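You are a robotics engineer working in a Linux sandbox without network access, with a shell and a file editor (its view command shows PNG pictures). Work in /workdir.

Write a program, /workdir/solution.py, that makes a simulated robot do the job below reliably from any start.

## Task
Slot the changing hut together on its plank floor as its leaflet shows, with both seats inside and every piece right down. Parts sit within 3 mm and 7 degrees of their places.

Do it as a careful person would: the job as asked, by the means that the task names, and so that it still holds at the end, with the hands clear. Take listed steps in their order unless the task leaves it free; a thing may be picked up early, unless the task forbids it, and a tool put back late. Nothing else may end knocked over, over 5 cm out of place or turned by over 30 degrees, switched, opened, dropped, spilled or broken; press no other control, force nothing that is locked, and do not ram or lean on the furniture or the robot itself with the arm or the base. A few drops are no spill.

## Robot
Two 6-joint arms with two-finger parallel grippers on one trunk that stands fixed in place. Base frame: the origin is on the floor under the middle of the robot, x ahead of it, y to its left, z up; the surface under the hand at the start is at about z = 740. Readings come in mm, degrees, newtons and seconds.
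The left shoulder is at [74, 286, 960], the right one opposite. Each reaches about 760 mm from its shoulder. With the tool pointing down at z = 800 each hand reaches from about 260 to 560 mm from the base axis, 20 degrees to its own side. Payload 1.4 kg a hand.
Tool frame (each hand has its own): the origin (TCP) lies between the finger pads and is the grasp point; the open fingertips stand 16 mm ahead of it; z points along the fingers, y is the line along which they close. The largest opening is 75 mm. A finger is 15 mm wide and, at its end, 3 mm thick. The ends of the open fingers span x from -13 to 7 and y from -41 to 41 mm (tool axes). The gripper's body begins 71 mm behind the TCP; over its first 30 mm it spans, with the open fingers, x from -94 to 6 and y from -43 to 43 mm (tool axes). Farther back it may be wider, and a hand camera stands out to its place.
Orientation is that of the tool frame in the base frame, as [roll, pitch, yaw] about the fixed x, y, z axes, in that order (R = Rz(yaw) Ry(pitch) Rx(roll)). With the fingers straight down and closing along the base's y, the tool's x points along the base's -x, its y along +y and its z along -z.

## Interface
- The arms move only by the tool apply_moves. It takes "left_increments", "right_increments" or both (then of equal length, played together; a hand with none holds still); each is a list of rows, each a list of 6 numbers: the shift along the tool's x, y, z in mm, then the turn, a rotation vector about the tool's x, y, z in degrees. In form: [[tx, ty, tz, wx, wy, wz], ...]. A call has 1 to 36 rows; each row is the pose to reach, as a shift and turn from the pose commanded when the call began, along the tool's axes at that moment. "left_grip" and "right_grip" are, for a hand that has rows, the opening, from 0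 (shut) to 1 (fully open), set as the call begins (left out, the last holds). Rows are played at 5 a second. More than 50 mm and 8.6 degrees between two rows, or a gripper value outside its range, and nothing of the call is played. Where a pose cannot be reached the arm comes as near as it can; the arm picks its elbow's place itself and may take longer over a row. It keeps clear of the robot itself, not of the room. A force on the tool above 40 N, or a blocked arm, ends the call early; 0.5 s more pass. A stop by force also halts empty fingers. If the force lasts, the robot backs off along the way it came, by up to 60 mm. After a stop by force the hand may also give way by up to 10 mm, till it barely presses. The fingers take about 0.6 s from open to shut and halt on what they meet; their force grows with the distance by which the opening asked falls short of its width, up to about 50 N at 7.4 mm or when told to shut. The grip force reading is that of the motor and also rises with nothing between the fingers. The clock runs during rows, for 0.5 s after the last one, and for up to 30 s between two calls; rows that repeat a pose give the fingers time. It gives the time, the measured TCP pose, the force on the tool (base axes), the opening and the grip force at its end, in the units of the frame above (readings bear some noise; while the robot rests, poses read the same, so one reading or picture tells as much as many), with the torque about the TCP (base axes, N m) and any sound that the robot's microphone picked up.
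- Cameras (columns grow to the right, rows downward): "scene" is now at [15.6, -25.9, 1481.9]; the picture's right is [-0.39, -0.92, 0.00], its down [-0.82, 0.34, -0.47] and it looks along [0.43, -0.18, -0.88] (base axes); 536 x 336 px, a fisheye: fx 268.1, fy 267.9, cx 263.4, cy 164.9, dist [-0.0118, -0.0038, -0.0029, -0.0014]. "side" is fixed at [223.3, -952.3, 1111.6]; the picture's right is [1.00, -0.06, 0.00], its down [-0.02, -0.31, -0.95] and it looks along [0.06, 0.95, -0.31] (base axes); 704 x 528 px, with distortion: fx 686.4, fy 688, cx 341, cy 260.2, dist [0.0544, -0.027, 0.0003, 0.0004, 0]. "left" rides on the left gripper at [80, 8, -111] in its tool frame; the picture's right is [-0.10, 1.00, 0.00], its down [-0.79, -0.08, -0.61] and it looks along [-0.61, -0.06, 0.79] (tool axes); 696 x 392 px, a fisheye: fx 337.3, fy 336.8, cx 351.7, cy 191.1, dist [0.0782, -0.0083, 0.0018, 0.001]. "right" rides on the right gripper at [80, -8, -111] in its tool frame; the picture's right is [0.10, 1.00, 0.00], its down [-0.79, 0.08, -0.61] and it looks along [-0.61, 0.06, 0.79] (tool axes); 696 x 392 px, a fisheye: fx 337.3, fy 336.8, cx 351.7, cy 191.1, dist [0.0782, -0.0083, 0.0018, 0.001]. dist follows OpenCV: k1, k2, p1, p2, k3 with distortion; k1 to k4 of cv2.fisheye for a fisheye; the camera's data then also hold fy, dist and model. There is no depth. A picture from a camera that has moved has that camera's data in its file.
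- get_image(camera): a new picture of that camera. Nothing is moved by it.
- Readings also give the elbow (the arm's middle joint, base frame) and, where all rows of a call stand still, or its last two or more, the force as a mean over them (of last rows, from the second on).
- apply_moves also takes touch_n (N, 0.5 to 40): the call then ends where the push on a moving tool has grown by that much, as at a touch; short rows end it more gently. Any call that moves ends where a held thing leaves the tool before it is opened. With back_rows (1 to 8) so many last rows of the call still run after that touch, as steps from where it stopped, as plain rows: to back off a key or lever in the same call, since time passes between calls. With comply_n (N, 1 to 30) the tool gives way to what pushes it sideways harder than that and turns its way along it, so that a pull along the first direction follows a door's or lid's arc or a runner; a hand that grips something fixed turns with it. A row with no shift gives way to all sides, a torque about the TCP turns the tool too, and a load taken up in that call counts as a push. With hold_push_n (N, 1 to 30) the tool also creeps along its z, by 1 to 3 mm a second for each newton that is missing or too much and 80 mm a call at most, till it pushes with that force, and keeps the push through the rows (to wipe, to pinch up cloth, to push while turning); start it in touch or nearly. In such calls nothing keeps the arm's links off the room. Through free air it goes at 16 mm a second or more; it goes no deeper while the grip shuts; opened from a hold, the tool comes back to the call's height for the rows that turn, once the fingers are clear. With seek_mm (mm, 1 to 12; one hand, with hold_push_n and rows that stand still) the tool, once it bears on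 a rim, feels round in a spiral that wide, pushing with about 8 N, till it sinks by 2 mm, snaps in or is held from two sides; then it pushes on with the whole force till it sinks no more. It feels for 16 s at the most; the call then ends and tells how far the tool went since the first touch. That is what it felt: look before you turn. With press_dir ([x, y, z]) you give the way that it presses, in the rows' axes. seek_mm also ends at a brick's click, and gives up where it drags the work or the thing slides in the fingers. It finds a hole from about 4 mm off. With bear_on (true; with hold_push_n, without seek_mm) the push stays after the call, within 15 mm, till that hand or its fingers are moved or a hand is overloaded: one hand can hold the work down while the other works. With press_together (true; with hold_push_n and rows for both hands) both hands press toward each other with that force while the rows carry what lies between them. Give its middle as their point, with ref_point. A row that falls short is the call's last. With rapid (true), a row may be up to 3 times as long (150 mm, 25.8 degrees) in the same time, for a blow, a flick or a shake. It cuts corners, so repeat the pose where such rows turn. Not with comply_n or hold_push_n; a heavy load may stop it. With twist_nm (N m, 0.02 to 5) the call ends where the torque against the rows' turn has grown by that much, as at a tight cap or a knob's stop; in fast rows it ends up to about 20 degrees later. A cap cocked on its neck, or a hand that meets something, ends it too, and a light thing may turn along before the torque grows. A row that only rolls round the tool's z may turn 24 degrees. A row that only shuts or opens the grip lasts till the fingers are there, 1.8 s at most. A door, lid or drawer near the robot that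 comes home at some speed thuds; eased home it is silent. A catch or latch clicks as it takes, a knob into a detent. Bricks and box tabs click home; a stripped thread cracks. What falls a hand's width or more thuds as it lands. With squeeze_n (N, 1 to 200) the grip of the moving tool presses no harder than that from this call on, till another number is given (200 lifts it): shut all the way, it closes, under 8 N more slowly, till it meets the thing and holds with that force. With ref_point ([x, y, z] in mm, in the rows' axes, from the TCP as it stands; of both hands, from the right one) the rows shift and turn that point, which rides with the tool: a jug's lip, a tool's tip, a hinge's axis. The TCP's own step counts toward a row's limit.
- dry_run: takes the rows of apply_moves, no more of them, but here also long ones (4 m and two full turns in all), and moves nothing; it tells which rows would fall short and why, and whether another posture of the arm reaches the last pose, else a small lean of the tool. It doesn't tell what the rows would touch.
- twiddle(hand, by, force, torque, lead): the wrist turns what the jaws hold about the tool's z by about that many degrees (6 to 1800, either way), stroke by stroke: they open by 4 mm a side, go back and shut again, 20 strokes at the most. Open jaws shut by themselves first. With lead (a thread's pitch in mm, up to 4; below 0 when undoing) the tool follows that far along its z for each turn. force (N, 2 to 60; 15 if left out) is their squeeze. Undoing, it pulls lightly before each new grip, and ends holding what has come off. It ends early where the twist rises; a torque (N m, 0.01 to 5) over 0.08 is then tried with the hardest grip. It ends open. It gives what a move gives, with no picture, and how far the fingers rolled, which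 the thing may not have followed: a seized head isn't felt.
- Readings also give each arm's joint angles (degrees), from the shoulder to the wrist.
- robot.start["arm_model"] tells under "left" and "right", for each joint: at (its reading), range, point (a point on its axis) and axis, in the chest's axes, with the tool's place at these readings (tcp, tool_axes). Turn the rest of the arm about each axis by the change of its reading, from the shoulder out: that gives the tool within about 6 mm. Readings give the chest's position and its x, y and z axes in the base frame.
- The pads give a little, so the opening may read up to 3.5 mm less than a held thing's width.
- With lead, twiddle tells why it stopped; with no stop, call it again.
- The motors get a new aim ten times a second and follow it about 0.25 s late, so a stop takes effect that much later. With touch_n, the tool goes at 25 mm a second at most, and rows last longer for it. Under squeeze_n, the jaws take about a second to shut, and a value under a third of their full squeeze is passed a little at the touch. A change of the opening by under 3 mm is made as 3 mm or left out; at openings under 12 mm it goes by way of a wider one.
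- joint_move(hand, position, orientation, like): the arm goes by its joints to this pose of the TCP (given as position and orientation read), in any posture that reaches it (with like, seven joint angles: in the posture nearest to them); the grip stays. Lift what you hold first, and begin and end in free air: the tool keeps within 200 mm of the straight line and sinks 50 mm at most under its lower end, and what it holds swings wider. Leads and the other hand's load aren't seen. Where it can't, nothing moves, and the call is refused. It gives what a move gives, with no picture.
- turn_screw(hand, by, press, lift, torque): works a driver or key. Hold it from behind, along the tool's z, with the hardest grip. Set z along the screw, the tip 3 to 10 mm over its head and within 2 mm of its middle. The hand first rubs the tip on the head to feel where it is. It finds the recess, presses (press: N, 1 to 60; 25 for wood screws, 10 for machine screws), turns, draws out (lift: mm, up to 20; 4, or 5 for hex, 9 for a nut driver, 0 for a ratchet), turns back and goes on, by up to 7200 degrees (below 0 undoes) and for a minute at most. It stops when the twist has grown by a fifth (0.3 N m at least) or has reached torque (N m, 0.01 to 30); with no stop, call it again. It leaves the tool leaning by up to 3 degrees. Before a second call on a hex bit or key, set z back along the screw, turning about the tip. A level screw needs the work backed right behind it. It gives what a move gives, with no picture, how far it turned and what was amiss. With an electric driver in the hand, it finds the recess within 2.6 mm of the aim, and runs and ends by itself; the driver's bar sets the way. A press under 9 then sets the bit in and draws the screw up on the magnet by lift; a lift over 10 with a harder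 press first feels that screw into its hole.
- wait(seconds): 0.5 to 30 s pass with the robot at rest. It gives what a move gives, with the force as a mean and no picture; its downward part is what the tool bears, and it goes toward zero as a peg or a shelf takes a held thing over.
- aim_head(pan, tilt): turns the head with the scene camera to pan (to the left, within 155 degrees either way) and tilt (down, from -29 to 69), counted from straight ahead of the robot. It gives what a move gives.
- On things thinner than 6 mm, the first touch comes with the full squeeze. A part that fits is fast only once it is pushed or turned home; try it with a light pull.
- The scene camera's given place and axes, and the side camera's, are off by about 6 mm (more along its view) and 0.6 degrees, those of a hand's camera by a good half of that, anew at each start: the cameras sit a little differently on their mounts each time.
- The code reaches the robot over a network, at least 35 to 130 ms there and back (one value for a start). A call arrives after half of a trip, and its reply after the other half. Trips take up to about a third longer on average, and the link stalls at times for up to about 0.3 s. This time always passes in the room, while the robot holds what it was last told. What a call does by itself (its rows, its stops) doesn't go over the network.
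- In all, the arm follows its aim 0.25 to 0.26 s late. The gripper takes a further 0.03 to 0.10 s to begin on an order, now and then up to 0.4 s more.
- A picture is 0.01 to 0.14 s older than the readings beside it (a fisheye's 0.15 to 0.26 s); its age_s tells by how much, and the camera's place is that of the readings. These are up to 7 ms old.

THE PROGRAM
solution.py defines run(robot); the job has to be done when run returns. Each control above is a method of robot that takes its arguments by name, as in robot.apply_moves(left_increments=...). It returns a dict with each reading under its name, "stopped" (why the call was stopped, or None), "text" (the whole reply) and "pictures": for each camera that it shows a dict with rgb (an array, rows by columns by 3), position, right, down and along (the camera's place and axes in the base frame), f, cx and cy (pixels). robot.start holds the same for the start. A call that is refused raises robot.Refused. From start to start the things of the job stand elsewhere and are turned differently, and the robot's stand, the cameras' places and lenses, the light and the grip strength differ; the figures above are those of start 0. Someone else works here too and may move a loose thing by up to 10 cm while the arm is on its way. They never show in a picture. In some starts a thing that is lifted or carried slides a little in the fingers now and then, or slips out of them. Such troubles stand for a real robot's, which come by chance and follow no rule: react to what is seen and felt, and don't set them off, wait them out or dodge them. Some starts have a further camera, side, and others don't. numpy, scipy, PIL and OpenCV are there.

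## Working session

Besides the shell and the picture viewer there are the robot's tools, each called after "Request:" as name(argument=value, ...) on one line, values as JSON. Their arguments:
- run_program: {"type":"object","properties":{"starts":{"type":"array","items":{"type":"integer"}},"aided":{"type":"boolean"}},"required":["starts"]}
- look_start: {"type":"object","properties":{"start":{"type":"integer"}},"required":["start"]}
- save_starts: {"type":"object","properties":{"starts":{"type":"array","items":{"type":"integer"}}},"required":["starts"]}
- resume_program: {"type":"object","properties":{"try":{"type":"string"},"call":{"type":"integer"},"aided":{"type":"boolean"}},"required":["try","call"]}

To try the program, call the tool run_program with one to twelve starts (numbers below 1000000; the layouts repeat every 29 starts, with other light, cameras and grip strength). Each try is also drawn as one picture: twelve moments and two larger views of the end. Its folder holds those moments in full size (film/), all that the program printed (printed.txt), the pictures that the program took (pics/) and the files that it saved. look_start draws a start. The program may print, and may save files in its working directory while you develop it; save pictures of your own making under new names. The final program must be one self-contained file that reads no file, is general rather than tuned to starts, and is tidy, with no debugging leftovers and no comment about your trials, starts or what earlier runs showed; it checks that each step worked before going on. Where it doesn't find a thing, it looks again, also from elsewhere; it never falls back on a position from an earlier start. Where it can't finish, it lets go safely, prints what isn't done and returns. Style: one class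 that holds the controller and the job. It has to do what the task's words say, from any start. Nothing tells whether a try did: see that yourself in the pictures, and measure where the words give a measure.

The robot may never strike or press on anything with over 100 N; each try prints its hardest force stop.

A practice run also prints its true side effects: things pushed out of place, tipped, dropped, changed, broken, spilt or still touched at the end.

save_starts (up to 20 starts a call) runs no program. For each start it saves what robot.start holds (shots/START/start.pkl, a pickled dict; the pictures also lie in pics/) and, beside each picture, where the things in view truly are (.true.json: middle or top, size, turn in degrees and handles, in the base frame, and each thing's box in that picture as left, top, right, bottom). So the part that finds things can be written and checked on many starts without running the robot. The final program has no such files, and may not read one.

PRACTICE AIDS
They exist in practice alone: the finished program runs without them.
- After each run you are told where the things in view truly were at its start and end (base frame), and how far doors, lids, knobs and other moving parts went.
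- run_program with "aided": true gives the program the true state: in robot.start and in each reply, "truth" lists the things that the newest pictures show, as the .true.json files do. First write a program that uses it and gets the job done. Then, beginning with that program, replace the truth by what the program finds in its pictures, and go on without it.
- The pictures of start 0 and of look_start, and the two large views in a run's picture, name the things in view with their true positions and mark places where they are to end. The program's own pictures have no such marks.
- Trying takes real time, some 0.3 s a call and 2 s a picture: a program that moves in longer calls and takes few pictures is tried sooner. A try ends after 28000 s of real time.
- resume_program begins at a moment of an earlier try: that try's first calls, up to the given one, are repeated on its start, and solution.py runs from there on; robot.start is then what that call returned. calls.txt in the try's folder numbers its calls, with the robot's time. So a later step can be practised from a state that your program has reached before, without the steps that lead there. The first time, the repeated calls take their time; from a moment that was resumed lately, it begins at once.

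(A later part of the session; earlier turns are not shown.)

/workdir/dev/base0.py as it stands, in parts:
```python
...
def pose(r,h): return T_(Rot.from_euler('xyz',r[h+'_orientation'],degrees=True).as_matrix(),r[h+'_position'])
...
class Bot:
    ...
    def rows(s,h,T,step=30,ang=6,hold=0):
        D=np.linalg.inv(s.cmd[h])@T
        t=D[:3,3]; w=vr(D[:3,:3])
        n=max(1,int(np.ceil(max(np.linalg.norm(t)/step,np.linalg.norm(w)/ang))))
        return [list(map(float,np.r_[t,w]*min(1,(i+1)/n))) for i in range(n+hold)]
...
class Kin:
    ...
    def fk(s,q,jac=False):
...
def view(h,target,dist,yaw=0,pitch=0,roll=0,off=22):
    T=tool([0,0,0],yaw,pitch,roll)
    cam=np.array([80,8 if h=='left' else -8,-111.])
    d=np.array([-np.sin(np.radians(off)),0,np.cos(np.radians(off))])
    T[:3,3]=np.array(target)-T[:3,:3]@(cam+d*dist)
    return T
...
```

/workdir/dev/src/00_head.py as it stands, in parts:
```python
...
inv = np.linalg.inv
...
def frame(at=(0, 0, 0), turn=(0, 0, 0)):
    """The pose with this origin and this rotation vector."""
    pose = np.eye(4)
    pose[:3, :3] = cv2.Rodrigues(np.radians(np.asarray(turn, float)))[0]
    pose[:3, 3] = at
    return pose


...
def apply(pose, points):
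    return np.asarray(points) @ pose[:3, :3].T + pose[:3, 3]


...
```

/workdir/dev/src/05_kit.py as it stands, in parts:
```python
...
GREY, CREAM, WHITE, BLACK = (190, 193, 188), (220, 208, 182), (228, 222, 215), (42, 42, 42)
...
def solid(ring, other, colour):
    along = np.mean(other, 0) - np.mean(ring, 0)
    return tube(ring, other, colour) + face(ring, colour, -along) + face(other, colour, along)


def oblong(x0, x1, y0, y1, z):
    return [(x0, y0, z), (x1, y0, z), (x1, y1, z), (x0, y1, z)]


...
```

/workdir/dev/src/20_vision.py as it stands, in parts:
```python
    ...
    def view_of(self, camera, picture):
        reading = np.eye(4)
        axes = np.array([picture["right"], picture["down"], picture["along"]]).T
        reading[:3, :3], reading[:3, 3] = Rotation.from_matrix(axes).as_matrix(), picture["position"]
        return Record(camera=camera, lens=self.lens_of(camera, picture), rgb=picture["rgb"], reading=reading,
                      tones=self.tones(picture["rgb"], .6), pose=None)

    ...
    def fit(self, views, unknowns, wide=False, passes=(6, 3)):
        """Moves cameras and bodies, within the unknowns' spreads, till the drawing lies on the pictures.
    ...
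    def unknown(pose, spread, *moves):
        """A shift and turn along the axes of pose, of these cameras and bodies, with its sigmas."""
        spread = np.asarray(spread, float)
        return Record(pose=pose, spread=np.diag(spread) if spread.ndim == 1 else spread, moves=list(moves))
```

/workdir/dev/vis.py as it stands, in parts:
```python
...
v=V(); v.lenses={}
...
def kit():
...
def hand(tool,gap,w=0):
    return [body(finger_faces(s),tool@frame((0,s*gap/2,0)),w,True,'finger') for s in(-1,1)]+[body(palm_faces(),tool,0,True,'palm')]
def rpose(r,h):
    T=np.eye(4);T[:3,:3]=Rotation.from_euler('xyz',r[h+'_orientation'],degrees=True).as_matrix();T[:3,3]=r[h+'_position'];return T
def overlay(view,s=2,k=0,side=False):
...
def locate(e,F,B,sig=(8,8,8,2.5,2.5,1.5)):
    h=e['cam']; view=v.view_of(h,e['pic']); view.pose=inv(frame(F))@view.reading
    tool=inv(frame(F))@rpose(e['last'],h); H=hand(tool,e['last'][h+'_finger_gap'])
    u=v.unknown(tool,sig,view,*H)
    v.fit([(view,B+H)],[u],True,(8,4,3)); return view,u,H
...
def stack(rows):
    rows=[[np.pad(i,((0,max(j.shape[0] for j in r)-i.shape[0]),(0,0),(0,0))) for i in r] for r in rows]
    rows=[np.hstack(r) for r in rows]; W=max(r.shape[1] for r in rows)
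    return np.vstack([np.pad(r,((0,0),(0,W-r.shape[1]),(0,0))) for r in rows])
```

```bash
cd /workdir; cat dev/base0.py; cat dev/e5.py
```

```text
import time, pickle, math
import numpy as np, cv2
from scipy.spatial.transform import Rotation as Rot
np.set_printoptions(precision=2,suppress=True,linewidth=160)
def T_(R=None,p=None):
    T=np.eye(4)
    if R is not None: T[:3,:3]=R
    if p is not None: T[:3,3]=p
    return T
def rv(v): return Rot.from_rotvec(np.radians(v)).as_matrix()
def vr(R): return np.degrees(Rot.from_matrix(R).as_rotvec())
def pose(r,h): return T_(Rot.from_euler('xyz',r[h+'_orientation'],degrees=True).as_matrix(),r[h+'_position'])
DOWN=np.diag([-1.,1,-1])
def tool(p,yaw=0,pitch=0,roll=0):
    return T_(rv([0,0,yaw])@rv([0,-pitch,0])@rv([roll,0,0])@DOWN,p)
class Bot:
    def __init__(s,robot):
        s.r=robot; s.last=robot.start
        s.cmd={h:pose(robot.start,h) for h in('left','right')}
        s.log=[]
    def rows(s,h,T,step=30,ang=6,hold=0):
        D=np.linalg.inv(s.cmd[h])@T
        t=D[:3,3]; w=vr(D[:3,:3])
        n=max(1,int(np.ceil(max(np.linalg.norm(t)/step,np.linalg.norm(w)/ang))))
        return [list(map(float,np.r_[t,w]*min(1,(i+1)/n))) for i in range(n+hold)]
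    def move(s,h,T,step=30,ang=6,hold=1,grip=None,**k):
        a={h+'_increments':s.rows(h,T,step,ang,hold)}
        if grip is not None: a[h+'_grip']=grip
        r=s.r.apply_moves(**a,**k)
        s.cmd[h]=T.copy(); s.last=r
        if r['stopped']: print('STOP',r['stopped'])
        s.log.append(dict(kind='move',h=h,cmd=T.copy(),r={k:v for k,v in r.items() if k!='pictures'}))
        return r
    def pic(s,c,tag=''):
        r=s.r.get_image(camera=c)
        p=dict(r['pictures'][c])
        s.log.append(dict(kind='pic',cam=c,tag=tag,pic=p,r={k:v for k,v in r.items() if k!='pictures'},last={k:v for k,v in s.last.items() if k!='pictures'}))
        return p
    def save(s): pickle.dump(s.log,open('log.pkl','wb'))
J=[0,1,3,4,5,6]
def axrot(a,deg):
    return cv2.Rodrigues(np.asarray(a,float)*math.radians(deg))[0]
class Kin:
    def __init__(s,start,h):
        m=start['arm_model'][h]
        s.q0=np.array(m['at'])[J]; s.rng=np.array(m['range'])[J]
        c=np.array(start['chest position'])
        s.pt=np.array(m['point'])[J]+c; s.ax=np.array(m['axis'])[J]; s.ax/=np.linalg.norm(s.ax,axis=1)[:,None]
        R=np.array(m['tool_axes']).T; u,_,v=np.linalg.svd(R)
        s.T0=T_(u@v,np.array(m['tcp'])+c)
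    def fk(s,q,jac=False):
        T=np.eye(4); A=[];P=[]
        for a,p,d in zip(s.ax,s.pt,np.asarray(q)-s.q0):
            A.append(T[:3,:3]@a);P.append(T[:3,:3]@p+T[:3,3])
            R=axrot(a,d); T=T@T_(R,p-R@p)
        T=T@s.T0
        if not jac: return T
        A=np.array(A);P=np.array(P)
        return T,np.vstack([np.cross(A,T[:3,3]-P).T*np.pi/180,A.T]),A,P
    def ik(s,T,q=None):
        q=np.array(s.q0 if q is None else q,float)
        for i in range(60):
            C,Jm,_,_=s.fk(q,True)
            e=np.r_[T[:3,3]-C[:3,3],vr(T[:3,:3]@C[:3,:3].T)]
            if np.abs(e).max()<1e-3: break
            d=np.linalg.solve(Jm.T@Jm+1e-3*np.eye(6),Jm.T@e)
            q=np.clip(q+d*min(1,15/np.abs(d).max()),s.rng[:,0],s.rng[:,1])
        return q,np.abs(e).max()
def view(h,target,dist,yaw=0,pitch=0,roll=0,off=22):
    T=tool([0,0,0],yaw,pitch,roll)
    cam=np.array([80,8 if h=='left' else -8,-111.])
    d=np.array([-np.sin(np.radians(off)),0,np.cos(np.radians(off))])
    T[:3,3]=np.array(target)-T[:3,:3]@(cam+d*dist)
    return T
def play(b,h,Ts,**k):
    I=np.linalg.inv(b.cmd[h]); rows=[]
    for T in Ts:
        D=I@T; rows.append(list(map(float,np.r_[D[:3,3],vr(D[:3,:3])])))
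    r=b.r.apply_moves(**{h+'_increments':rows},**k)
    b.cmd[h]=Ts[-1].copy(); b.last=r
    if r['stopped'] or 'out of reach' in r['text']: print('STOP',r['stopped'],[x for x in r['text'].split('\n') if 'reach' in x])
    return r
def qread(k,r,h):
    q=np.array(r[h+'_joint angles'])[J]; P=pose(r,h)
    C,Jm,_,_=k.fk(q,True)
    e=np.r_[P[:3,3]-C[:3,3],vr(P[:3,:3]@C[:3,:3].T)]
    return q+np.linalg.solve(Jm.T@Jm+np.eye(6),Jm.T@e)
DB=np.array([.35,1.3,.9,.7,.6,.6])
def settle(b,k,h,T,n=16,A0=1.5,A1=.7,**kw):
    q,e=k.ik(T,np.array(b.last[h+'_joint angles'])[J]); A=k.fk(q,True)[2]
    sg=np.array([1,1,-np.sign(A[1]@A[2]),-np.sign(A[1]@A[3]),1,-np.sign(A[0]@A[5])])
    Ts=[k.fk(q+a*(1 if (i//2)%2 else -1)*DB*sg) for i,a in enumerate(np.linspace(A0,A1,n))]+[k.fk(q)]
    r=play(b,h,Ts,**kw)
    b.cmd[h]=pose(r,h)
    return r
def up(T,d):
    U=T.copy();U[2,3]+=d;return U
def run(robot):
    b=Bot(robot); K={h:Kin(robot.start,h) for h in('left','right')}
    F=np.array([410,-30,762.])
    def go(h,T,fine=False,**k):
        q,e=K[h].ik(T)
        if e>0.01: print('unreach',h,T[:3,3],q,e)
        r=b.move(h,T,**k)
        if 'out of reach' in r['text'] or r['stopped']:
            print('OOR',h,T[:3,3],[x for x in r['text'].split('\n') if 'reach' in x]); b.cmd[h]=pose(r,h); settle(b,K[h],h,b.cmd[h])
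        elif fine: settle(b,K[h],h,T)
        return r
    def pick(h,T,tag,grip=.4):
        go(h,up(T,60),True,grip=grip); go(h,T,True,step=10); b.pic(h,tag+' open')
        r=b.move(h,b.cmd[h],grip=0,hold=3); print(tag,r[h+'_finger_gap'],r[h+'_grip_force'],r[h+'_position']); b.pic(h,tag+' shut')
        go(h,up(T,40),step=5); b.pic(h,tag+' lifted')
    go('left',tool([280,330,980])); go('right',tool([280,-330,980]))
    obs=view('right',[400,30,860],200,yaw=85,pitch=55,off=27)
    go('right',up(obs,40)); go('right',obs)
    # the left gripper from two sides
    for yaw,g in((0,1),(0,0),(-90,1),(-90,.04)):
        go('left',tool([400,150,960],yaw=yaw),grip=g); go('left',tool([400,45 if yaw==0 else 110,830],yaw=yaw),True); b.pic('right','grip'); b.pic('left','own'); b.pic('side','grip')
        go('left',tool([400,100,950],yaw=yaw))
    n=0
    for tag,p,yaw,pitch,zs in(('flag',[-55,292,35],0,0,870),('fence',[-135,180,22],-90,0,865),('door',[-55,170,40],0,0,875),('gable',[60,170,88],0,10,915)):
        T=tool(F+p,yaw=yaw,pitch=pitch)
        go('left',up(T,940-T[2,3])); pick('left',T,tag); go('left',up(T,950-T[2,3]))
        for y2 in ((0,) if tag!='flag' else(0,-90)):
            go('left',tool([400,60,950],yaw=y2,pitch=pitch)); go('left',tool([400,(30 if tag!='gable' else 45) if y2==0 else 110,zs],yaw=y2,pitch=pitch),True)
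            b.pic('right',tag); b.pic('left',tag+' own')
        go('left',tool([400,100,980],pitch=20)); go('left',tool([300+n*50,450,980],pitch=20)); go('left',tool([300+n*50,450,800 if tag!='gable' else 865],pitch=20)); go('left',b.cmd['left'],grip=1); go('left',tool([300,450,980],pitch=20))
        n+=1
    go('right',up(obs,60)); go('right',tool([350,-300,950]))
    obs=view('left',[400,-70,860],230,yaw=-85,pitch=55,off=27)
    go('left',up(obs,120)); go('left',up(obs,30))
    n=0
    for tag,p,yaw,zs in(('seat',[-123,-115,5],93,880),('doorway',[68,-245,52],90,920),('wall',[115,-245,52],90,920),('roof',[-38,-215,40],90,940)):
        T=tool(F+p,yaw=yaw)
        go('right',up(T,900-T[2,3])); pick('right',T,tag,.6); go('right',up(T,910-T[2,3]))
        go('right',tool([400,-200,930],yaw=0)); go('right',tool([400,-70 if tag!='roof' else -110,zs],yaw=0),True)
        b.pic('left',tag); b.pic('right',tag+' own')
        if tag=='roof':
            go('right',tool([400,-130,990],yaw=90,pitch=15),True); b.pic('left',tag); b.pic('side',tag)
            go('right',tool([400,-150,1010],yaw=90,pitch=60),True); b.pic('left',tag); b.pic('side',tag)
            go('right',tool([400,-130,1010],yaw=0,roll=50),True); b.pic('left',tag); b.pic('side',tag)
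            break
        go('right',tool([350,-300,930])); go('right',tool([330,-470-n*15,930])); go('right',tool([330,-470-n*15,780 if tag=='seat' else 830])); go('right',b.cmd['right'],grip=1); go('right',tool([330,-470,930]))
        n+=1
    b.save()
```

View /workdir/start0/pics/000_scene.png

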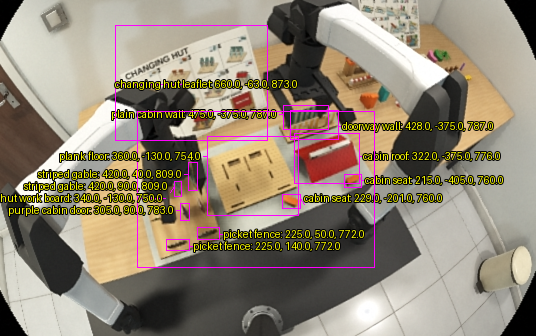

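View /workdir/start0/pics/000_side.png

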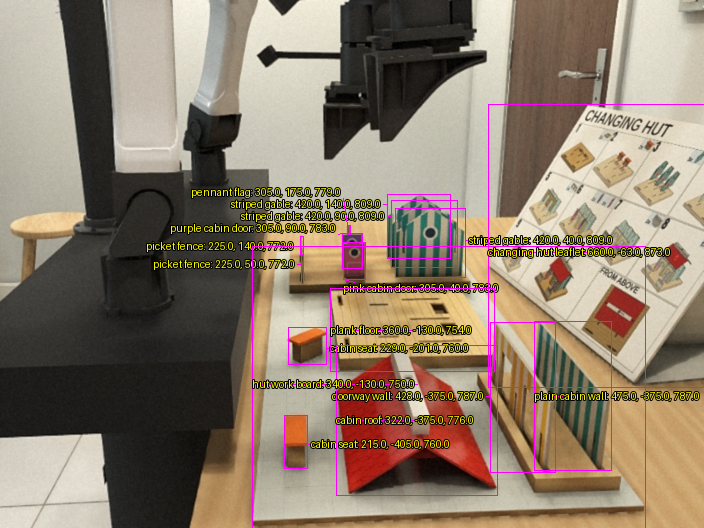

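```bash
cd /workdir; python3 -c "
import json,pickle
d=json.load(open('shots/0/pics/000_scene.true.json'))
print(type(d))
for t in (d if isinstance(d,list) else d.get('things',d)): print(t)
s=pickle.load(open('shots/0/start.pkl','rb'))
print(s.keys())
print(s['arm_model'])
print({k:(v if k!='rgb' else v.shape) for k,v in s['pictures']['left'].items()})
"; ls shots/0/pics
```

```text
<class 'dict'>
{'name': 'cabin seat', 'centre': [229.0, -201.0, 760.0], 'size': [46.0, 20.0, 29.0], 'yaw': -138.0, 'tilt': 0, 'foot_top_z': [746.0, 775.0], 'box': [282, 194, 300, 208]}
{'name': 'cabin seat', 'centre': [215.0, -405.0, 760.0], 'size': [46.0, 20.0, 29.0], 'yaw': -90.0, 'tilt': 0, 'foot_top_z': [746.0, 775.0], 'box': [344, 174, 361, 187]}
{'name': 'striped gable', 'centre': [420.0, 40.0, 809.0], 'size': [104.0, 3.0, 118.0], 'yaw': 0.0, 'tilt': 0, 'foot_top_z': [750.0, 868.0], 'box': [188, 162, 197, 190]}
{'name': 'striped gable', 'centre': [420.0, 90.0, 809.0], 'size': [104.0, 3.0, 118.0], 'yaw': 0.0, 'tilt': 0, 'foot_top_z': [750.0, 868.0], 'box': [174, 181, 181, 196]}
{'name': 'striped gable', 'centre': [420.0, 140.0, 809.0], 'size': [104.0, 3.0, 118.0], 'yaw': 0.0, 'tilt': 0, 'foot_top_z': [750.0, 868.0]}
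{'name': 'plain cabin wall', 'centre': [475.0, -375.0, 787.0], 'size': [166.0, 3.0, 76.0], 'yaw': -90.0, 'tilt': 0, 'foot_top_z': [749.0, 825.0], 'box': [283, 105, 328, 129]}
{'name': 'doorway wall', 'centre': [428.0, -375.0, 787.0], 'size': [166.0, 3.0, 76.0], 'yaw': -90.0, 'tilt': 0, 'foot_top_z': [749.0, 825.0], 'box': [290, 110, 338, 139]}
{'name': 'pink cabin door', 'centre': [305.0, 40.0, 783.0], 'size': [32.0, 3.0, 66.0], 'yaw': 0.0, 'tilt': 0, 'foot_top_z': [750.0, 816.0]}
{'name': 'purple cabin door', 'centre': [305.0, 90.0, 783.0], 'size': [32.0, 3.0, 66.0], 'yaw': 0.0, 'tilt': 0, 'foot_top_z': [750.0, 816.0], 'box': [180, 203, 189, 220]}
{'name': 'picket fence', 'centre': [225.0, 50.0, 772.0], 'size': [56.0, 3.0, 44.0], 'yaw': -90.0, 'tilt': 0, 'foot_top_z': [750.0, 794.0], 'box': [197, 227, 219, 239]}
{'name': 'picket fence', 'centre': [225.0, 140.0, 772.0], 'size': [56.0, 3.0, 44.0], 'yaw': -90.0, 'tilt': 0, 'foot_top_z': [750.0, 794.0], 'box': [166, 239, 189, 250]}
{'name': 'cabin roof', 'centre': [322.0, -375.0, 776.0], 'size': [176.0, 126.0, 61.0], 'yaw': -90.0, 'tilt': 0, 'foot_top_z': [746.0, 807.0], 'box': [294, 133, 359, 183]}
{'name': 'pennant flag', 'centre': [305.0, 175.0, 779.0], 'size': [33.0, 6.0, 62.0], 'yaw': 90.0, 'tilt': 4, 'foot_top_z': [747.0, 811.0]}
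{'name': 'hut work board', 'centre': [340.0, -130.0, 750.0], 'size': [720.0, 320.0, 20.0], 'yaw': -90.0, 'tilt': 0, 'foot_top_z': [740.0, 760.0], 'box': [137, 111, 374, 267]}
{'name': 'plank floor', 'centre': [360.0, -130.0, 754.0], 'size': [220.0, 190.0, 16.0], 'yaw': -90.0, 'tilt': 0, 'foot_top_z': [746.0, 762.0], 'box': [207, 136, 298, 215]}
{'name': 'changing hut leaflet', 'centre': [660.0, -63.0, 873.0], 'size': [420.0, 193.0, 265.0], 'yaw': -83.0, 'tilt': 0, 'foot_top_z': [740.0, 1005.0], 'box': [115, 25, 267, 140]}
dict_keys(['stopped', 'text', 'time', 'left_position', 'left_orientation', 'left_wrist_force', 'left_wrist_torque', 'left_finger_gap', 'left_grip_force', 'left_joint angles', 'left_elbow', 'right_position', 'right_orientation', 'right_wrist_force', 'right_wrist_torque', 'right_finger_gap', 'right_grip_force', 'right_joint angles', 'right_elbow', 'chest position', 'chest axes', 'head pan, tilt', 'pictures', 'arm_model'])
{'left': {'at': [44.93, 17.93, 0.0, 87.06, 74.63, 90.31, 44.21], 'range': [[-148.0, 173.0], [-88.0, 118.0], [0.0, 0.0], [2.0, 175.0], [-88.0, 88.0], [2.0, 178.0], [-118.0, 118.0]], 'point': [[60.0, 300.0, -40.9], [74.1, 285.9, 0.0], [74.1, 285.9, 0.0], [131.7, 228.4, 251.2], [310.2, 50.4, 245.8], [338.6, 22.1, 172.0], [310.9, 50.0, 136.5]], 'axis': [[0.0, 0.0, -1.0], [0.7062, 0.708, 0.0], [0.0, 0.0, 0.0], [0.7062, 0.708, 0.0], [0.7062, 0.708, 0.0], [0.708, -0.7062, 0.0065], [-0.0084, 0.0008, 1.0]], 'slides': [False, False, False, False, False, False, False], 'tcp': [268.0, 50.4, 5.1], 'tool_axes': [[-0.9999, 0.0126, -0.0084], [0.0126, 0.9999, -0.0007], [0.0084, -0.0008, -1.0]]}, 'right': {'at': [10.02, 6.1, 0.0, 86.57, 87.13, 89.6, 9.61], 'range': [[-148.0, 173.0], [-88.0, 118.0], [0.0, 0.0], [2.0, 175.0], [-88.0, 88.0], [2.0, 178.0], [-118.0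, 118.0]], 'point': [[60.0, -300.0, -40.9], [79.7, -296.5, 0.0], [79.7, -296.5, 0.0], [107.3, -291.6, 262.5], [351.1, -248.5, 311.0], [390.2, -241.6, 237.2], [351.4, -248.3, 201.7]], 'axis': [[0.0, 0.0, 1.0], [-0.174, 0.9847, 0.0], [0.0, 0.0, 0.0], [-0.174, 0.9847, 0.0], [-0.174, 0.9847, 0.0], [-0.9847, -0.174, -0.0034], [0.0022, 0.0075, -1.0]], 'slides': [False, False, False, False, False, False, False], 'tcp': [307.7, -247.6, 70.6], 'tool_axes': [[-1.0, -0.0072, -0.0022], [-0.0072, 0.9999, 0.0075], [0.0022, 0.0075, -1.0]]}}
{'position': array([ 185.6,   59.6, 1076. ]), 'right': array([1.113e-01, 9.938e-01, 8.000e-04]), 'down': array([ 0.7814, -0.0881,  0.6178]), 'along': array([ 0.614 , -0.0682, -0.7864]), 'f': 337.3, 'cx': 351.7, 'cy': 191.1, 'fy': 336.8, 'dist': array([ 0.0782, -0.0083,  0.0018,  0.001 ]), 'model': 'fisheye', 'age_s': 0.165, 'rgb': (392, 696, 3)}
000_left.json
000_left.png
000_left.true.json
000_right.json
000_right.png
000_right.true.json
000_scene.json
000_scene.png
000_scene.true.json
000_side.json
000_side.png
000_side.true.json
```

```bash
cd /workdir; cat > /tmp/cal1.py <<'E'
exec(open('dev/vis.py').read())
L=pickle.load(open('runs/004_start15/log.pkl','rb'))
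F=(360,20,762);out=[]
B=kit()
for i in (6,10,14,18,22,26,30,34,38,42,46,52,56,60,64,68,72,76):
    e=L[i]; view,u,H=locate(e,F,B)
    print(i,e['cam'],u.step,round(B[0].score,2),np.sqrt((u.left**2).sum(1)))
    out.append(dict(h=e['cam'],last=e['last'],cam=view.pose,read=view.reading,tool=u.pose,left=u.left,score=B[0].score))
pickle.dump(out,open('/tmp/cal15.pkl','wb'))
E
python3 /tmp/cal1.py; python3 - <<'E'
import json
for n in range(29):
    d=json.load(open(f'/workdir/shots/{n}/pics/000_scene.true.json'))
    d=d['things'] if 'things' in d else list(d.values())[0]
    f=[t for t in d if t['name']=='plank floor'][0]['centre']
    print(n,f[:2],[(int(t['centre'][0]-f[0]),int(t['centre'][1]-f[1]),int(t['centre'][2]),int(t['yaw']),t['tilt']) for t in d if t['name'] in('cabin seat','cabin roof','changing hut leaflet')])
E
```

```text
6 right [ 2.54  1.75 -1.19 -0.4  -1.2   3.02] 0.99 [0.04 0.09 0.05 0.03 0.03 0.01]
10 right [ 0.61  5.85 -0.63  1.02 -0.32  2.77] 0.97 [0.08 0.04 0.07 0.03 0.04 0.03]
14 right [ 0.48  6.68  0.03  0.57 -0.1   2.43] 0.91 [0.2  0.1  0.15 0.05 0.1  0.04]
18 right [ 1.83  4.11 -0.89  0.6  -0.36  2.53] 0.85 [0.16 0.07 0.15 0.05 0.1  0.05]
22 right [ 2.94  4.99 -0.1   0.51 -0.04  2.46] 0.94 [0.08 0.09 0.09 0.04 0.08 0.03]
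26 right [ 0.76  2.67 -5.55 -0.41 -1.36  2.91] 0.99 [0.13 0.11 0.12 0.05 0.07 0.02]
30 right [ 0.62  2.94 -3.08 -0.22 -1.53  3.1 ] 0.99 [0.12 0.1  0.14 0.05 0.07 0.02]
34 right [-1.98  0.85  0.25 -0.23 -2.05  3.23] 0.98 [0.16 0.1  0.13 0.03 0.06 0.02]
38 right [-0.23  4.22 -2.84  0.92 -0.31  2.24] 0.96 [0.13 0.12 0.12 0.04 0.03 0.03]
42 right [ 1.36  2.81 -0.72  0.13 -1.15  2.97] 0.63 [0.12 0.14 0.2  0.04 0.06 0.03]
46 right [-0.09  5.26 -2.14  1.23 -0.29  2.54] 0.98 [0.16 0.13 0.2  0.04 0.04 0.04]
52 left [-2.87 -1.46  2.29  0.12 -4.22 -0.41] 0.95 [0.19 0.08 0.14 0.03 0.07 0.02]
56 left [-3.68  0.03  3.81  0.2  -4.23 -0.61] 0.99 [0.09 0.07 0.08 0.03 0.06 0.02]
60 left [-1.39 -3.06 -2.39  0.69 -3.42 -0.79] 0.97 [0.18 0.12 0.17 0.03 0.07 0.02]
64 left [-3.04  1.18 -7.   -0.59 -3.71 -0.24] 1.0 [0.2  0.11 0.18 0.03 0.06 0.03]
68 left [-0.63  0.31 -2.76 -3.43  0.67  1.27] 0.86 [0.17 0.17 0.15 0.05 0.04 0.03]
72 left [ 0.82  0.54 -3.26 -3.29  1.23  1.58] 0.92 [0.17 0.14 0.27 0.04 0.04 0.04]
76 left [-3.19 -1.29  0.27  0.53 -4.01 -0.7 ] 1.0 [0.39 0.15 0.2  0.04 0.1  0.03]
0 [360.0, -130.0] [(-131, -71, 760, -138, 0), (-145, -275, 760, -90, 0), (-38, -245, 776, -90, 0), (300, 67, 873, -83, 0)]
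1 [510.0, -80.0] [(-151, -227, 760, 157, 0), (-176, -359, 760, -97, 0), (-27, -359, 776, -86, 0)]
2 [410.0, -80.0] [(-176, -161, 760, 50, 0), (-143, -255, 760, 66, 0), (-38, -245, 776, -90, 0), (303, -88, 873, -93, 0)]
3 [510.0, -30.0] [(-174, -193, 760, -64, 0), (-167, -335, 760, 106, 0), (-38, -245, 776, -90, 0)]
4 [360.0, -80.0] [(-170, -164, 760, 71, 0), (-168, -261, 760, 103, 0), (-29, -260, 776, -94, 0), (275, -112, 873, -96, 0)]
5 [360.0, -130.0] [(-141, -94, 760, -148, 0), (-145, -275, 760, -90, 0), (-38, -245, 776, -90, 0), (307, -72, 873, -79, 0)]
6 [360.0, 20.0] [(-148, -90, 760, 52, 0), (-157, -160, 760, -94, 0), (-113, -303, 776, -92, 0), (323, -72, 873, -102, 0)]
7 [360.0, -30.0] [(-138, -274, 760, 101, 0), (-192, -374, 754, -85, 0), (-38, -245, 776, -90, 0), (315, 60, 873, -79, 0)]
8 [360.0, 70.0] [(-137, -251, 760, 177, 0), (-144, -384, 749, -14, 85), (-38, -245, 776, -90, 0), (318, -57, 873, -78, 0)]
9 [410.0, -80.0] [(-197, -177, 749, 82, 85), (-175, -328, 760, -16, 0), (-38, -245, 776, -90, 0), (266, -4, 873, -87, 0)]Traceback (most recent call last):
  File "<stdin>", line 5, in <module>
IndexError: list index out of range
```

```bash
cd /workdir; python3 - <<'E'
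import json,glob
for n in range(29):
    T={}
    for f in glob.glob(f'/workdir/shots/{n}/pics/*.true.json'):
        d=json.load(open(f))
        d=d['things'] if 'things' in d else list(d.values())[0]
        for t in d: T[(t['name'],tuple(t['centre']))]=t
    d=list(T.values())
    f=[t for t in d if t['name']=='plank floor']
    if not f: print(n,'no floor'); continue
    f=f[0]['centre']
    print(n,f[:2],[(t['name'].split()[-1][:4],int(t['centre'][0]-f[0]),int(t['centre'][1]-f[1]),int(t['centre'][2]),int(t['yaw']),t['tilt']) for t in d if t['name'] in('cabin seat','cabin roof','changing hut leaflet') and (t['name']!='cabin roof' or int(t['centre'][0]-f[0])!=-38)])
E
```

```text
0 [360.0, -130.0] [('seat', -131, -71, 760, -138, 0), ('seat', -145, -275, 760, -90, 0), ('leaf', 300, 67, 873, -83, 0)]
1 [510.0, -80.0] [('seat', -151, -227, 760, 157, 0), ('seat', -176, -359, 760, -97, 0), ('roof', -27, -359, 776, -86, 0)]
2 [410.0, -80.0] [('seat', -176, -161, 760, 50, 0), ('seat', -143, -255, 760, 66, 0), ('leaf', 303, -88, 873, -93, 0)]
3 [510.0, -30.0] [('seat', -174, -193, 760, -64, 0), ('seat', -167, -335, 760, 106, 0)]
4 [360.0, -80.0] [('seat', -170, -164, 760, 71, 0), ('seat', -168, -261, 760, 103, 0), ('roof', -29, -260, 776, -94, 0), ('leaf', 275, -112, 873, -96, 0)]
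5 [360.0, -130.0] [('seat', -141, -94, 760, -148, 0), ('seat', -145, -275, 760, -90, 0), ('leaf', 307, -72, 873, -79, 0)]
6 [360.0, 20.0] [('seat', -148, -90, 760, 52, 0), ('seat', -157, -160, 760, -94, 0), ('roof', -113, -303, 776, -92, 0), ('leaf', 323, -72, 873, -102, 0)]
7 [360.0, -30.0] [('seat', -138, -274, 760, 101, 0), ('seat', -192, -374, 754, -85, 0), ('leaf', 315, 60, 873, -79, 0)]
8 [360.0, 70.0] [('seat', -137, -251, 760, 177, 0), ('seat', -144, -384, 749, -14, 85), ('leaf', 318, -57, 873, -78, 0)]
9 [410.0, -80.0] [('seat', -197, -177, 749, 82, 85), ('seat', -175, -328, 760, -16, 0), ('leaf', 266, -4, 873, -87, 0)]
10 no floor
11 [360.0, 70.0] [('seat', -166, -214, 760, -51, 0), ('seat', -173, -358, 760, 129, 0), ('leaf', 319, 22, 873, -97, 0)]
12 [460.0, -30.0] [('seat', -149, -244, 760, 98, 0), ('seat', -144, -317, 760, -156, 0)]
13 [510.0, -30.0] [('seat', -141, -133, 760, 146, 0), ('seat', -145, -275, 760, -90, 0)]
14 [460.0, 70.0] [('seat', -136, -167, 760, -84, 0), ('seat', -162, -356, 760, 143, 0)]
15 [360.0, 20.0] [('seat', -144, -136, 760, 113, 0), ('seat', -170, -263, 760, 16, 0), ('leaf', 270, -50, 873, -85, 0)]
16 [360.0, 20.0] [('seat', -147, -61, 760, 43, 0), ('seat', -145, -252, 760, 134, 0), ('leaf', 280, -4, 873, -89, 0)]
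17 [360.0, -80.0] [('seat', -151, -131, 760, 146, 0), ('seat', -136, -335, 760, 0, 0), ('leaf', 287, 98, 873, -97, 0)]
18 no floor
19 [460.0, -30.0] [('seat', -152, -141, 760, -119, 0), ('seat', -166, -244, 760, 167, 0)]
20 [460.0, -80.0] [('seat', -149, -207, 760, 20, 0), ('seat', -144, -306, 760, -58, 0)]
21 [460.0, -30.0] [('seat', -162, -82, 760, -47, 0), ('seat', -166, -276, 760, 46, 0)]
22 [460.0, -80.0] [('seat', -170, -104, 760, 104, 0), ('seat', -157, -220, 760, -122, 0)]
23 [360.0, 70.0] [('seat', -148, -117, 760, 28, 0), ('seat', -174, -195, 760, 134, 0), ('leaf', 304, -17, 873, -99, 0)]
24 [410.0, -80.0] [('seat', -165, -118, 760, -46, 0), ('seat', -138, -294, 760, 76, 0), ('leaf', 296, -2, 873, -87, 0)]
25 [410.0, -30.0] [('seat', -123, -115, 760, 93, 0), ('seat', -144, -306, 760, -91, 0), ('leaf', 304, 69, 873, -98, 0)]
26 [410.0, -30.0] [('seat', -169, -225, 760, 41, 0), ('seat', -91, -378, 749, 164, 85)]
27 [410.0, -30.0] [('seat', -166, -153, 760, 12, 0), ('seat', -160, -334, 760, 25, 0)]
28 [360.0, -80.0] [('seat', -134, -209, 760, 94, 0), ('seat', -158, -329, 760, 92, 0), ('leaf', 312, 115, 873, -89, 0)]
```

```bash
cd /workdir; cat > /tmp/cal2.py <<'E'
exec(open('dev/vis.py').read())
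g={};exec(open('dev/base0.py').read(),g)
D=pickle.load(open('/tmp/cal15.pkl','rb'))
S=pickle.load(open('shots/15/start.pkl','rb'))
F=frame((360,20,762))
def torques(k,q):
    T,Jm,A,P=k.fk(q,True)
    # masses: upper arm, forearm, wrist, gripper
    pts=[( (P[1]+P[2])/2,1,1.0),((P[2]+P[3])/2,2,1.0),(P[4],3,.5),(apply(T,(-35,0,-100)),5,1.0)]
    t=np.zeros(6)
    for p,last,m in pts:
        for j in range(last+1): t[j]+=m*np.cross(p-P[j],(0,0,-9.81))@A[j]/1000
    return t
for h in('right','left'):
    k=g['Kin'](S,h); rows=[];Y=[]
    for d in D:
        if d['h']!=h: continue
        q=g['qread'](k,d['last'],h); R=rpose(d['last'],h); T=F@d['tool']
        _,Jm,_,_=k.fk(q,True)
        e=np.r_[T[:3,3]-R[:3,3],g['vr'](T[:3,:3]@R[:3,:3].T)]
        dq=np.linalg.solve(Jm,e)
        t=torques(k,q)
        print(h,q.round(0),'dq',dq,'tau',t)
        Rm=R[:3,:3]
        rows.append((Jm,t,np.block([[Rm,np.zeros((3,3))],[np.zeros((3,3)),Rm]]))); Y.append(e)
    W=np.tile([1/.5]*3+[1/.15]*3,len(Y)); Y=np.concatenate(Y)
    for name,f,pr in(('off+mount',lambda J,t,M:np.hstack([J,M]),[2]*6+[3]*3+[.4]*3),
                  ('off+sag+mount',lambda J,t,M:np.hstack([J,J*t,M]),[2]*6+[.3,.3,.3,1,1,1]+[3]*3+[.4]*3),
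                  ('off+sag+lash+mount',lambda J,t,M:np.hstack([J,J*t,J*np.tanh(t/.05),M]),[2]*6+[.3,.3,.3,1,1,1]+[.5]*6+[3]*3+[.4]*3),
                  ('off+sag+lash+mount+base',lambda J,t,M:np.hstack([J,J*t,J*np.tanh(t/.05),M,np.eye(6)[:,:3]]),[2]*6+[.3,.3,.3,1,1,1]+[.5]*6+[3]*3+[.4]*3+[2]*3)):
        A=np.vstack([f(*r) for r in rows]); pr=np.array(pr,float)
        x=np.linalg.solve((A*W[:,None]).T@(A*W[:,None])+np.diag(1/pr**2),(A*W[:,None]).T@(Y*W))
        res=(Y-A@x).reshape(-1,6); print(name,'rms',res.std(0),'\n   x',x)
    print(res)
E
python3 /tmp/cal2.py
```

```text
right [ 53.  31.  97.  35. 109.  50.] dq [ 0.57 -1.17  2.12 -1.9   0.82  3.22] tau [ 0.    9.15  5.1   0.62 -0.14 -0.  ]
right [ 51.  35.  96.  39.  86. -28.] dq [ 0.71 -1.14  1.82 -1.5   0.86  3.53] tau [0.   9.24 4.79 0.4  0.01 0.  ]
right [ 47.  51.  61.  37.  65. -35.] dq [ 0.49 -1.6   3.12 -2.17  0.67  3.09] tau [ 0.   11.9   5.91  1.    0.2   0.  ]
right [ 50.  52.  58.  34.  71. -24.] dq [ 0.2  -1.57  3.22 -2.32  0.52  2.9 ] tau [ 0.   12.13  6.05  1.12  0.15  0.  ]
right [ 61.  44.  81.  22.  76. -20.] dq [ 0.37 -0.84  1.95 -1.41  0.67  2.83] tau [ 0.   11.02  5.66  1.04  0.11  0.  ]
right [ 18.  -0. 136.  10.  99.  14.] dq [ 0.31 -2.19  1.73 -0.93  0.1   2.93] tau [ 0.    5.22  5.25  1.06 -0.07 -0.  ]
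right [12. 27. 93. 45. 94. 12.] dq [ 0.17 -1.78  2.14 -1.88  0.15  3.18] tau [ 0.    8.82  5.32  0.57 -0.02  0.  ]
right [12. 30. 91. 72. 87. 12.] dq [-0.22 -1.58  1.77 -2.23  0.26  3.1 ] tau [ 0.    8.34  4.4  -0.31  0.05  0.  ]
right [ -5.  -3. 133.  47.  61. -84.] dq [-0.4  -1.68  1.02 -0.2  -0.24  2.32] tau [0.   4.36 4.71 0.27 0.24 0.  ]
right [ 50.   8. 135.  27.  93.  19.] dq [ 0.54 -1.18  1.26 -1.1   0.6   3.44] tau [ 0.    5.35  4.21  0.41 -0.   -0.  ]
right [ 45. -14. 142.  35.  73. -41.] dq [ 1.04 -2.08  1.14 -0.43  1.04  3.9 ] tau [ 0.    3.28  5.12  0.62  0.13 -0.  ]
off+mount rms [0.99 1.05 1.66 0.43 0.3  0.23] 
   x [ 0.36 -0.1   1.69 -2.15  0.52  3.01 -1.79  0.75 -6.84 -0.02 -0.43  0.12]
off+sag+mount rms [0.81 0.85 1.17 0.37 0.23 0.22] 
   x [ 0.27 -1.97  2.7  -1.81  0.49  2.95  0.    0.14 -0.22  0.66  0.61 -0.02 -1.2   1.04 -2.63 -0.07 -0.38  0.11]
off+sag+lash+mount rms [0.76 0.83 1.17 0.33 0.21 0.22] 
   x [ 0.27 -1.94  2.29 -1.72  0.49  2.94  0.    0.14 -0.18  0.47 -1.51 -0.02  0.   -0.12  0.14  0.19  0.38 -0.1  -0.98  1.05 -2.09 -0.08 -0.38  0.11]
off+sag+lash+mount+base rms [0.67 0.52 1.1  0.29 0.17 0.22] 
   x [ 0.11 -1.34  1.46 -1.51  0.49  2.81  0.    0.11 -0.15  0.44 -2.63 -0.    0.   -0.08  0.09  0.24  0.53 -0.02 -0.92  0.99 -1.56 -0.13 -0.31  0.11 -3.09 -0.84
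 -0.13]
[[-0.24 -0.68 -1.53  0.   -0.27  0.  ]
 [-0.73  0.22 -0.33 -0.35 -0.31 -0.07]
 [-1.05  0.62  0.35 -0.11 -0.38  0.07]
 [ 1.01 -0.56  0.31  0.1  -0.3   0.09]
 [ 0.2  -0.67 -1.85 -0.29 -0.1   0.29]
 [-0.37  0.34  0.62  0.13 -0.15  0.17]
 [ 0.32  0.67  1.45  0.3  -0.47 -0.17]
 [ 0.17 -0.56  1.54  0.42 -0.15 -0.6 ]
 [ 0.81  0.61  0.87  0.29 -0.03 -0.01]
 [ 0.63 -0.14 -1.26 -0.27  0.13 -0.13]
 [-0.95  0.1  -0.17 -0.51 -0.05 -0.11]]
left [ 9. 24. 94. 71. 89.  9.] dq [ 0.36 -3.22  3.86 -4.83  0.48  0.84] tau [ 0.    7.77  4.62 -0.17  0.03  0.  ]
left [ 10.  28. 113.  54.  88.  10.] dq [ 0.07 -2.83  3.68 -5.06  0.49  0.86] tau [ 0.    7.23  3.62 -0.34  0.04  0.  ]
left [ 19. -24. 140.  49.  94.  18.] dq [ 1.11 -3.55  1.66 -1.49  0.68  1.61] tau [ 0.    2.22  5.37  0.54 -0.02 -0.  ]
left [ -5. -22. 143.  29.  88.  -4.] dq [-0.16 -4.4   2.08 -1.41  0.25  0.24] tau [0.   2.81 5.68 0.96 0.01 0.  ]
left [ -19.   -3.  125.   63.   61. -100.] dq [-0.11 -3.76  2.67 -2.87  0.09  0.58] tau [0.   4.32 4.79 0.08 0.24 0.  ]
left [ -18.   20.   90.   81.   54. -110.] dq [-0.34 -3.5   3.72 -4.31  0.12  0.53] tau [ 0.    7.43  4.81 -0.11  0.31  0.  ]
left [10. 26. 74. 80. 91. 12.] dq [ 0.16 -3.38  4.33 -4.98  0.32  0.77] tau [0.   8.48 5.05 0.11 0.   0.  ]
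off+mount rms [0.76 1.07 4.07 0.24 0.25 0.13] 
   x [ 0.08 -2.47  3.43 -4.45  0.15  0.57 -1.09 -0.44 -5.26 -0.32 -0.31 -0.02]
off+sag+mount rms [0.87 1.05 1.08 0.14 0.47 0.14] 
   x [-0.25 -4.89  5.33 -2.67  0.03  0.34  0.    0.31 -0.71  2.75  2.28  0.01 -0.16 -1.65  2.99 -0.27 -0.63  0.01]
off+sag+lash+mount rms [0.86 0.88 1.05 0.2  0.43 0.14] 
   x [-0.26 -4.6   5.02 -2.6  -0.14  0.32  0.    0.32 -0.71  2.67  1.08  0.01  0.   -0.29  0.31  0.06  0.57  0.03 -0.33 -1.55  3.11 -0.32 -0.69  0.  ]
off+sag+lash+mount+base rms [0.39 0.52 0.44 0.09 0.17 0.13] 
   x [ -0.09  -1.45   1.74  -3.91  -0.05   0.44   0.     0.07  -0.12   0.87   0.87   0.01   0.    -0.09   0.11   0.06   0.26   0.03  -2.92   1.52  -0.4   -0.34
  -0.36  -0.04 -10.52  -1.02   2.06]
[[-0.85 -0.56  0.09  0.03 -0.06 -0.1 ]
 [ 0.36  0.77 -0.18  0.02 -0.01  0.2 ]
 [-0.45  0.09  0.04  0.21  0.28  0.01]
 [ 0.03 -0.19  0.68  0.05 -0.15 -0.21]
 [ 0.11 -0.79  0.34  0.04  0.11 -0.04]
 [-0.05  0.59  0.04  0.1  -0.06  0.15]
 [ 0.2   0.02 -0.88 -0.13 -0.28  0.04]]
```

```bash
cd /workdir; cat > /tmp/fing.py <<'E'
exec(open('dev/vis.py').read())
def finger_faces(side):
    sections = [(16, -6, 0, 3), (-14, -36, 1, 10), (-30, -56, 2, 15), (-46, -94, 3, 22), (-63, -94, 4, 27)]
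    rings = [oblong(back, 6, side * inner, side * outer, z) for z, back, inner, outer in sections]
    return [f for a, b in zip(rings, rings[1:]) for f in solid(a, b, BLACK)]
ims=[];R=[]
for n in range(0,29,2):
    S=pickle.load(open(f'shots/{n}/start.pkl','rb'))
    for h in('left','right'):
        v.lenses={}
        view=v.view_of(h,S['pictures'][h]); view.pose=inv(rpose(S,h))@view.reading
        H=hand(np.eye(4),S[h+'_finger_gap'],1)
        u=v.unknown(np.eye(4),(3,3,3,.3,.3,.3),view)
        m0=view.pose.copy()
        v.fit([(view,H)],[u],True,(6,3,3))
        print(n,h,m0[:3,3],u.step,round(H[0].score,2),round(H[1].score,2),H[0].count); R.append(u.step)
        if n in(0,4) : ims.append(overlay(view,2)[:520,250:1150])
print(np.mean(R,0),np.std(R,0))
cv2.imwrite('/tmp/m.png',stack([ims[:2],ims[2:]]))
E
python3 /tmp/fing.py
```

```text
0 left [  81.54    8.29 -111.72] [-4.75  1.83  4.62  0.01  1.14  0.05] 0.74 0.78 128
0 right [  79.77   -7.97 -111.1 ] [ 5.04  2.13 -4.88  0.18  0.88 -0.17] 0.73 0.78 124
2 left [  81.16    7.88 -111.42] [-3.02  1.47  5.29 -0.06  1.03  0.11] 0.69 0.72 129
2 right [  79.83   -7.98 -111.28] [ 2.04  2.42 -2.27 -0.15  1.09  0.12] 0.7 0.77 129
4 left [  81.07    6.79 -111.55] [-5.12 -0.27  8.01 -0.06  0.82  0.09] 0.77 0.71 136
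4 right [  79.76   -7.24 -111.15] [ 2.5  -2.62 -0.64  0.53  0.5  -0.26] 0.49 0.85 132
6 left [  80.83    8.9  -111.8 ] [-0.9   0.17  0.72 -0.27  0.71  0.23] 0.77 0.52 124
6 right [  79.93   -8.67 -111.5 ] [ 2.66  6.27 -1.18 -0.22  0.99  0.16] 0.72 0.77 128
8 left [  81.51    7.15 -111.39] [-0.35  3.76  3.03 -0.15  1.05  0.22] 0.78 0.8 127
8 right [  79.93   -7.54 -111.23] [2.18 1.44 2.95 0.02 1.01 0.07] 0.67 0.75 138
10 left [  81.6     7.88 -111.71] [-2.7   2.64  4.84  0.37  0.66 -0.47] 0.77 0.35 131
10 right [  79.77   -7.78 -111.39] [ 3.    0.08 -1.41 -0.18  0.94 -0.08] 0.79 0.69 130
12 left [  79.9     8.88 -111.84] [ 1.77 -1.17  3.56  0.14  0.25 -0.24] 0.74 0.29 130
12 right [  80.39   -8.69 -111.2 ] [-0.05  2.4   0.11 -0.17  0.61  0.19] 0.59 0.79 133
14 left [  81.03    7.49 -111.62] [-6.67  2.2   2.9   0.24  0.96 -0.08] 0.72 0.78 127
14 right [  79.94   -8.02 -111.04] [ 2.75 -0.41 -0.22 -0.26  1.03  0.31] 0.76 0.78 132
16 left [  79.29    8.16 -111.82] [-2.67 -3.58  8.03  0.15  1.01 -0.02] 0.75 0.68 134
16 right [  81.02   -8.26 -111.44] [-5.26  2.68 11.01  0.01  0.82  0.03] 0.68 0.67 147
18 left [  79.71    7.91 -111.61] [ 0.3  -0.66  2.26 -0.01  1.    0.04] 0.72 0.65 128
18 right [  81.09   -7.7  -110.95] [ 1.94 -2.83  0.11  0.05  1.01 -0.06] 0.81 0.77 134
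20 left [  80.72    8.81 -111.57] [ 0.06 -1.79  3.29  0.16  0.48 -0.31] 0.75 0.25 129
20 right [  80.26   -8.28 -111.23] [ 1.5  -0.69 -2.57 -0.4   1.07  0.14] 0.72 0.78 131
22 left [  79.38    7.33 -111.57] [ 1.02 -0.54  3.59  0.05  1.3   0.05] 0.73 0.78 128
22 right [  81.04   -7.87 -111.31] [-0.84  0.15  4.11 -0.21  1.19  0.06] 0.72 0.71 140
24 left [  79.61    8.27 -111.73] [-0.81  0.71 -0.01  0.4   1.   -0.02] 0.81 0.82 123
24 right [  80.73   -8.68 -111.41] [ 0.92  3.94  1.93 -0.09  1.27 -0.03] 0.72 0.73 137
26 left [  79.58    6.88 -111.86] [-3.6   0.37  5.16  0.34  1.1  -0.15] 0.77 0.79 132
26 right [  81.12   -7.48 -111.23] [-5.11 -0.98  1.87  0.13  0.8   0.01] 0.76 0.79 135
28 left [  81.2     8.78 -111.66] [-3.55 -0.36  6.    0.24  0.7  -0.11] 0.71 0.68 133
28 right [  80.16   -8.38 -111.31] [-1.89  2.04  0.52  0.1   0.96 -0.32] 0.72 0.78 135
[-0.65  0.69  2.36  0.03  0.91 -0.01] [2.97 2.14 3.42 0.22 0.24 0.18]
```

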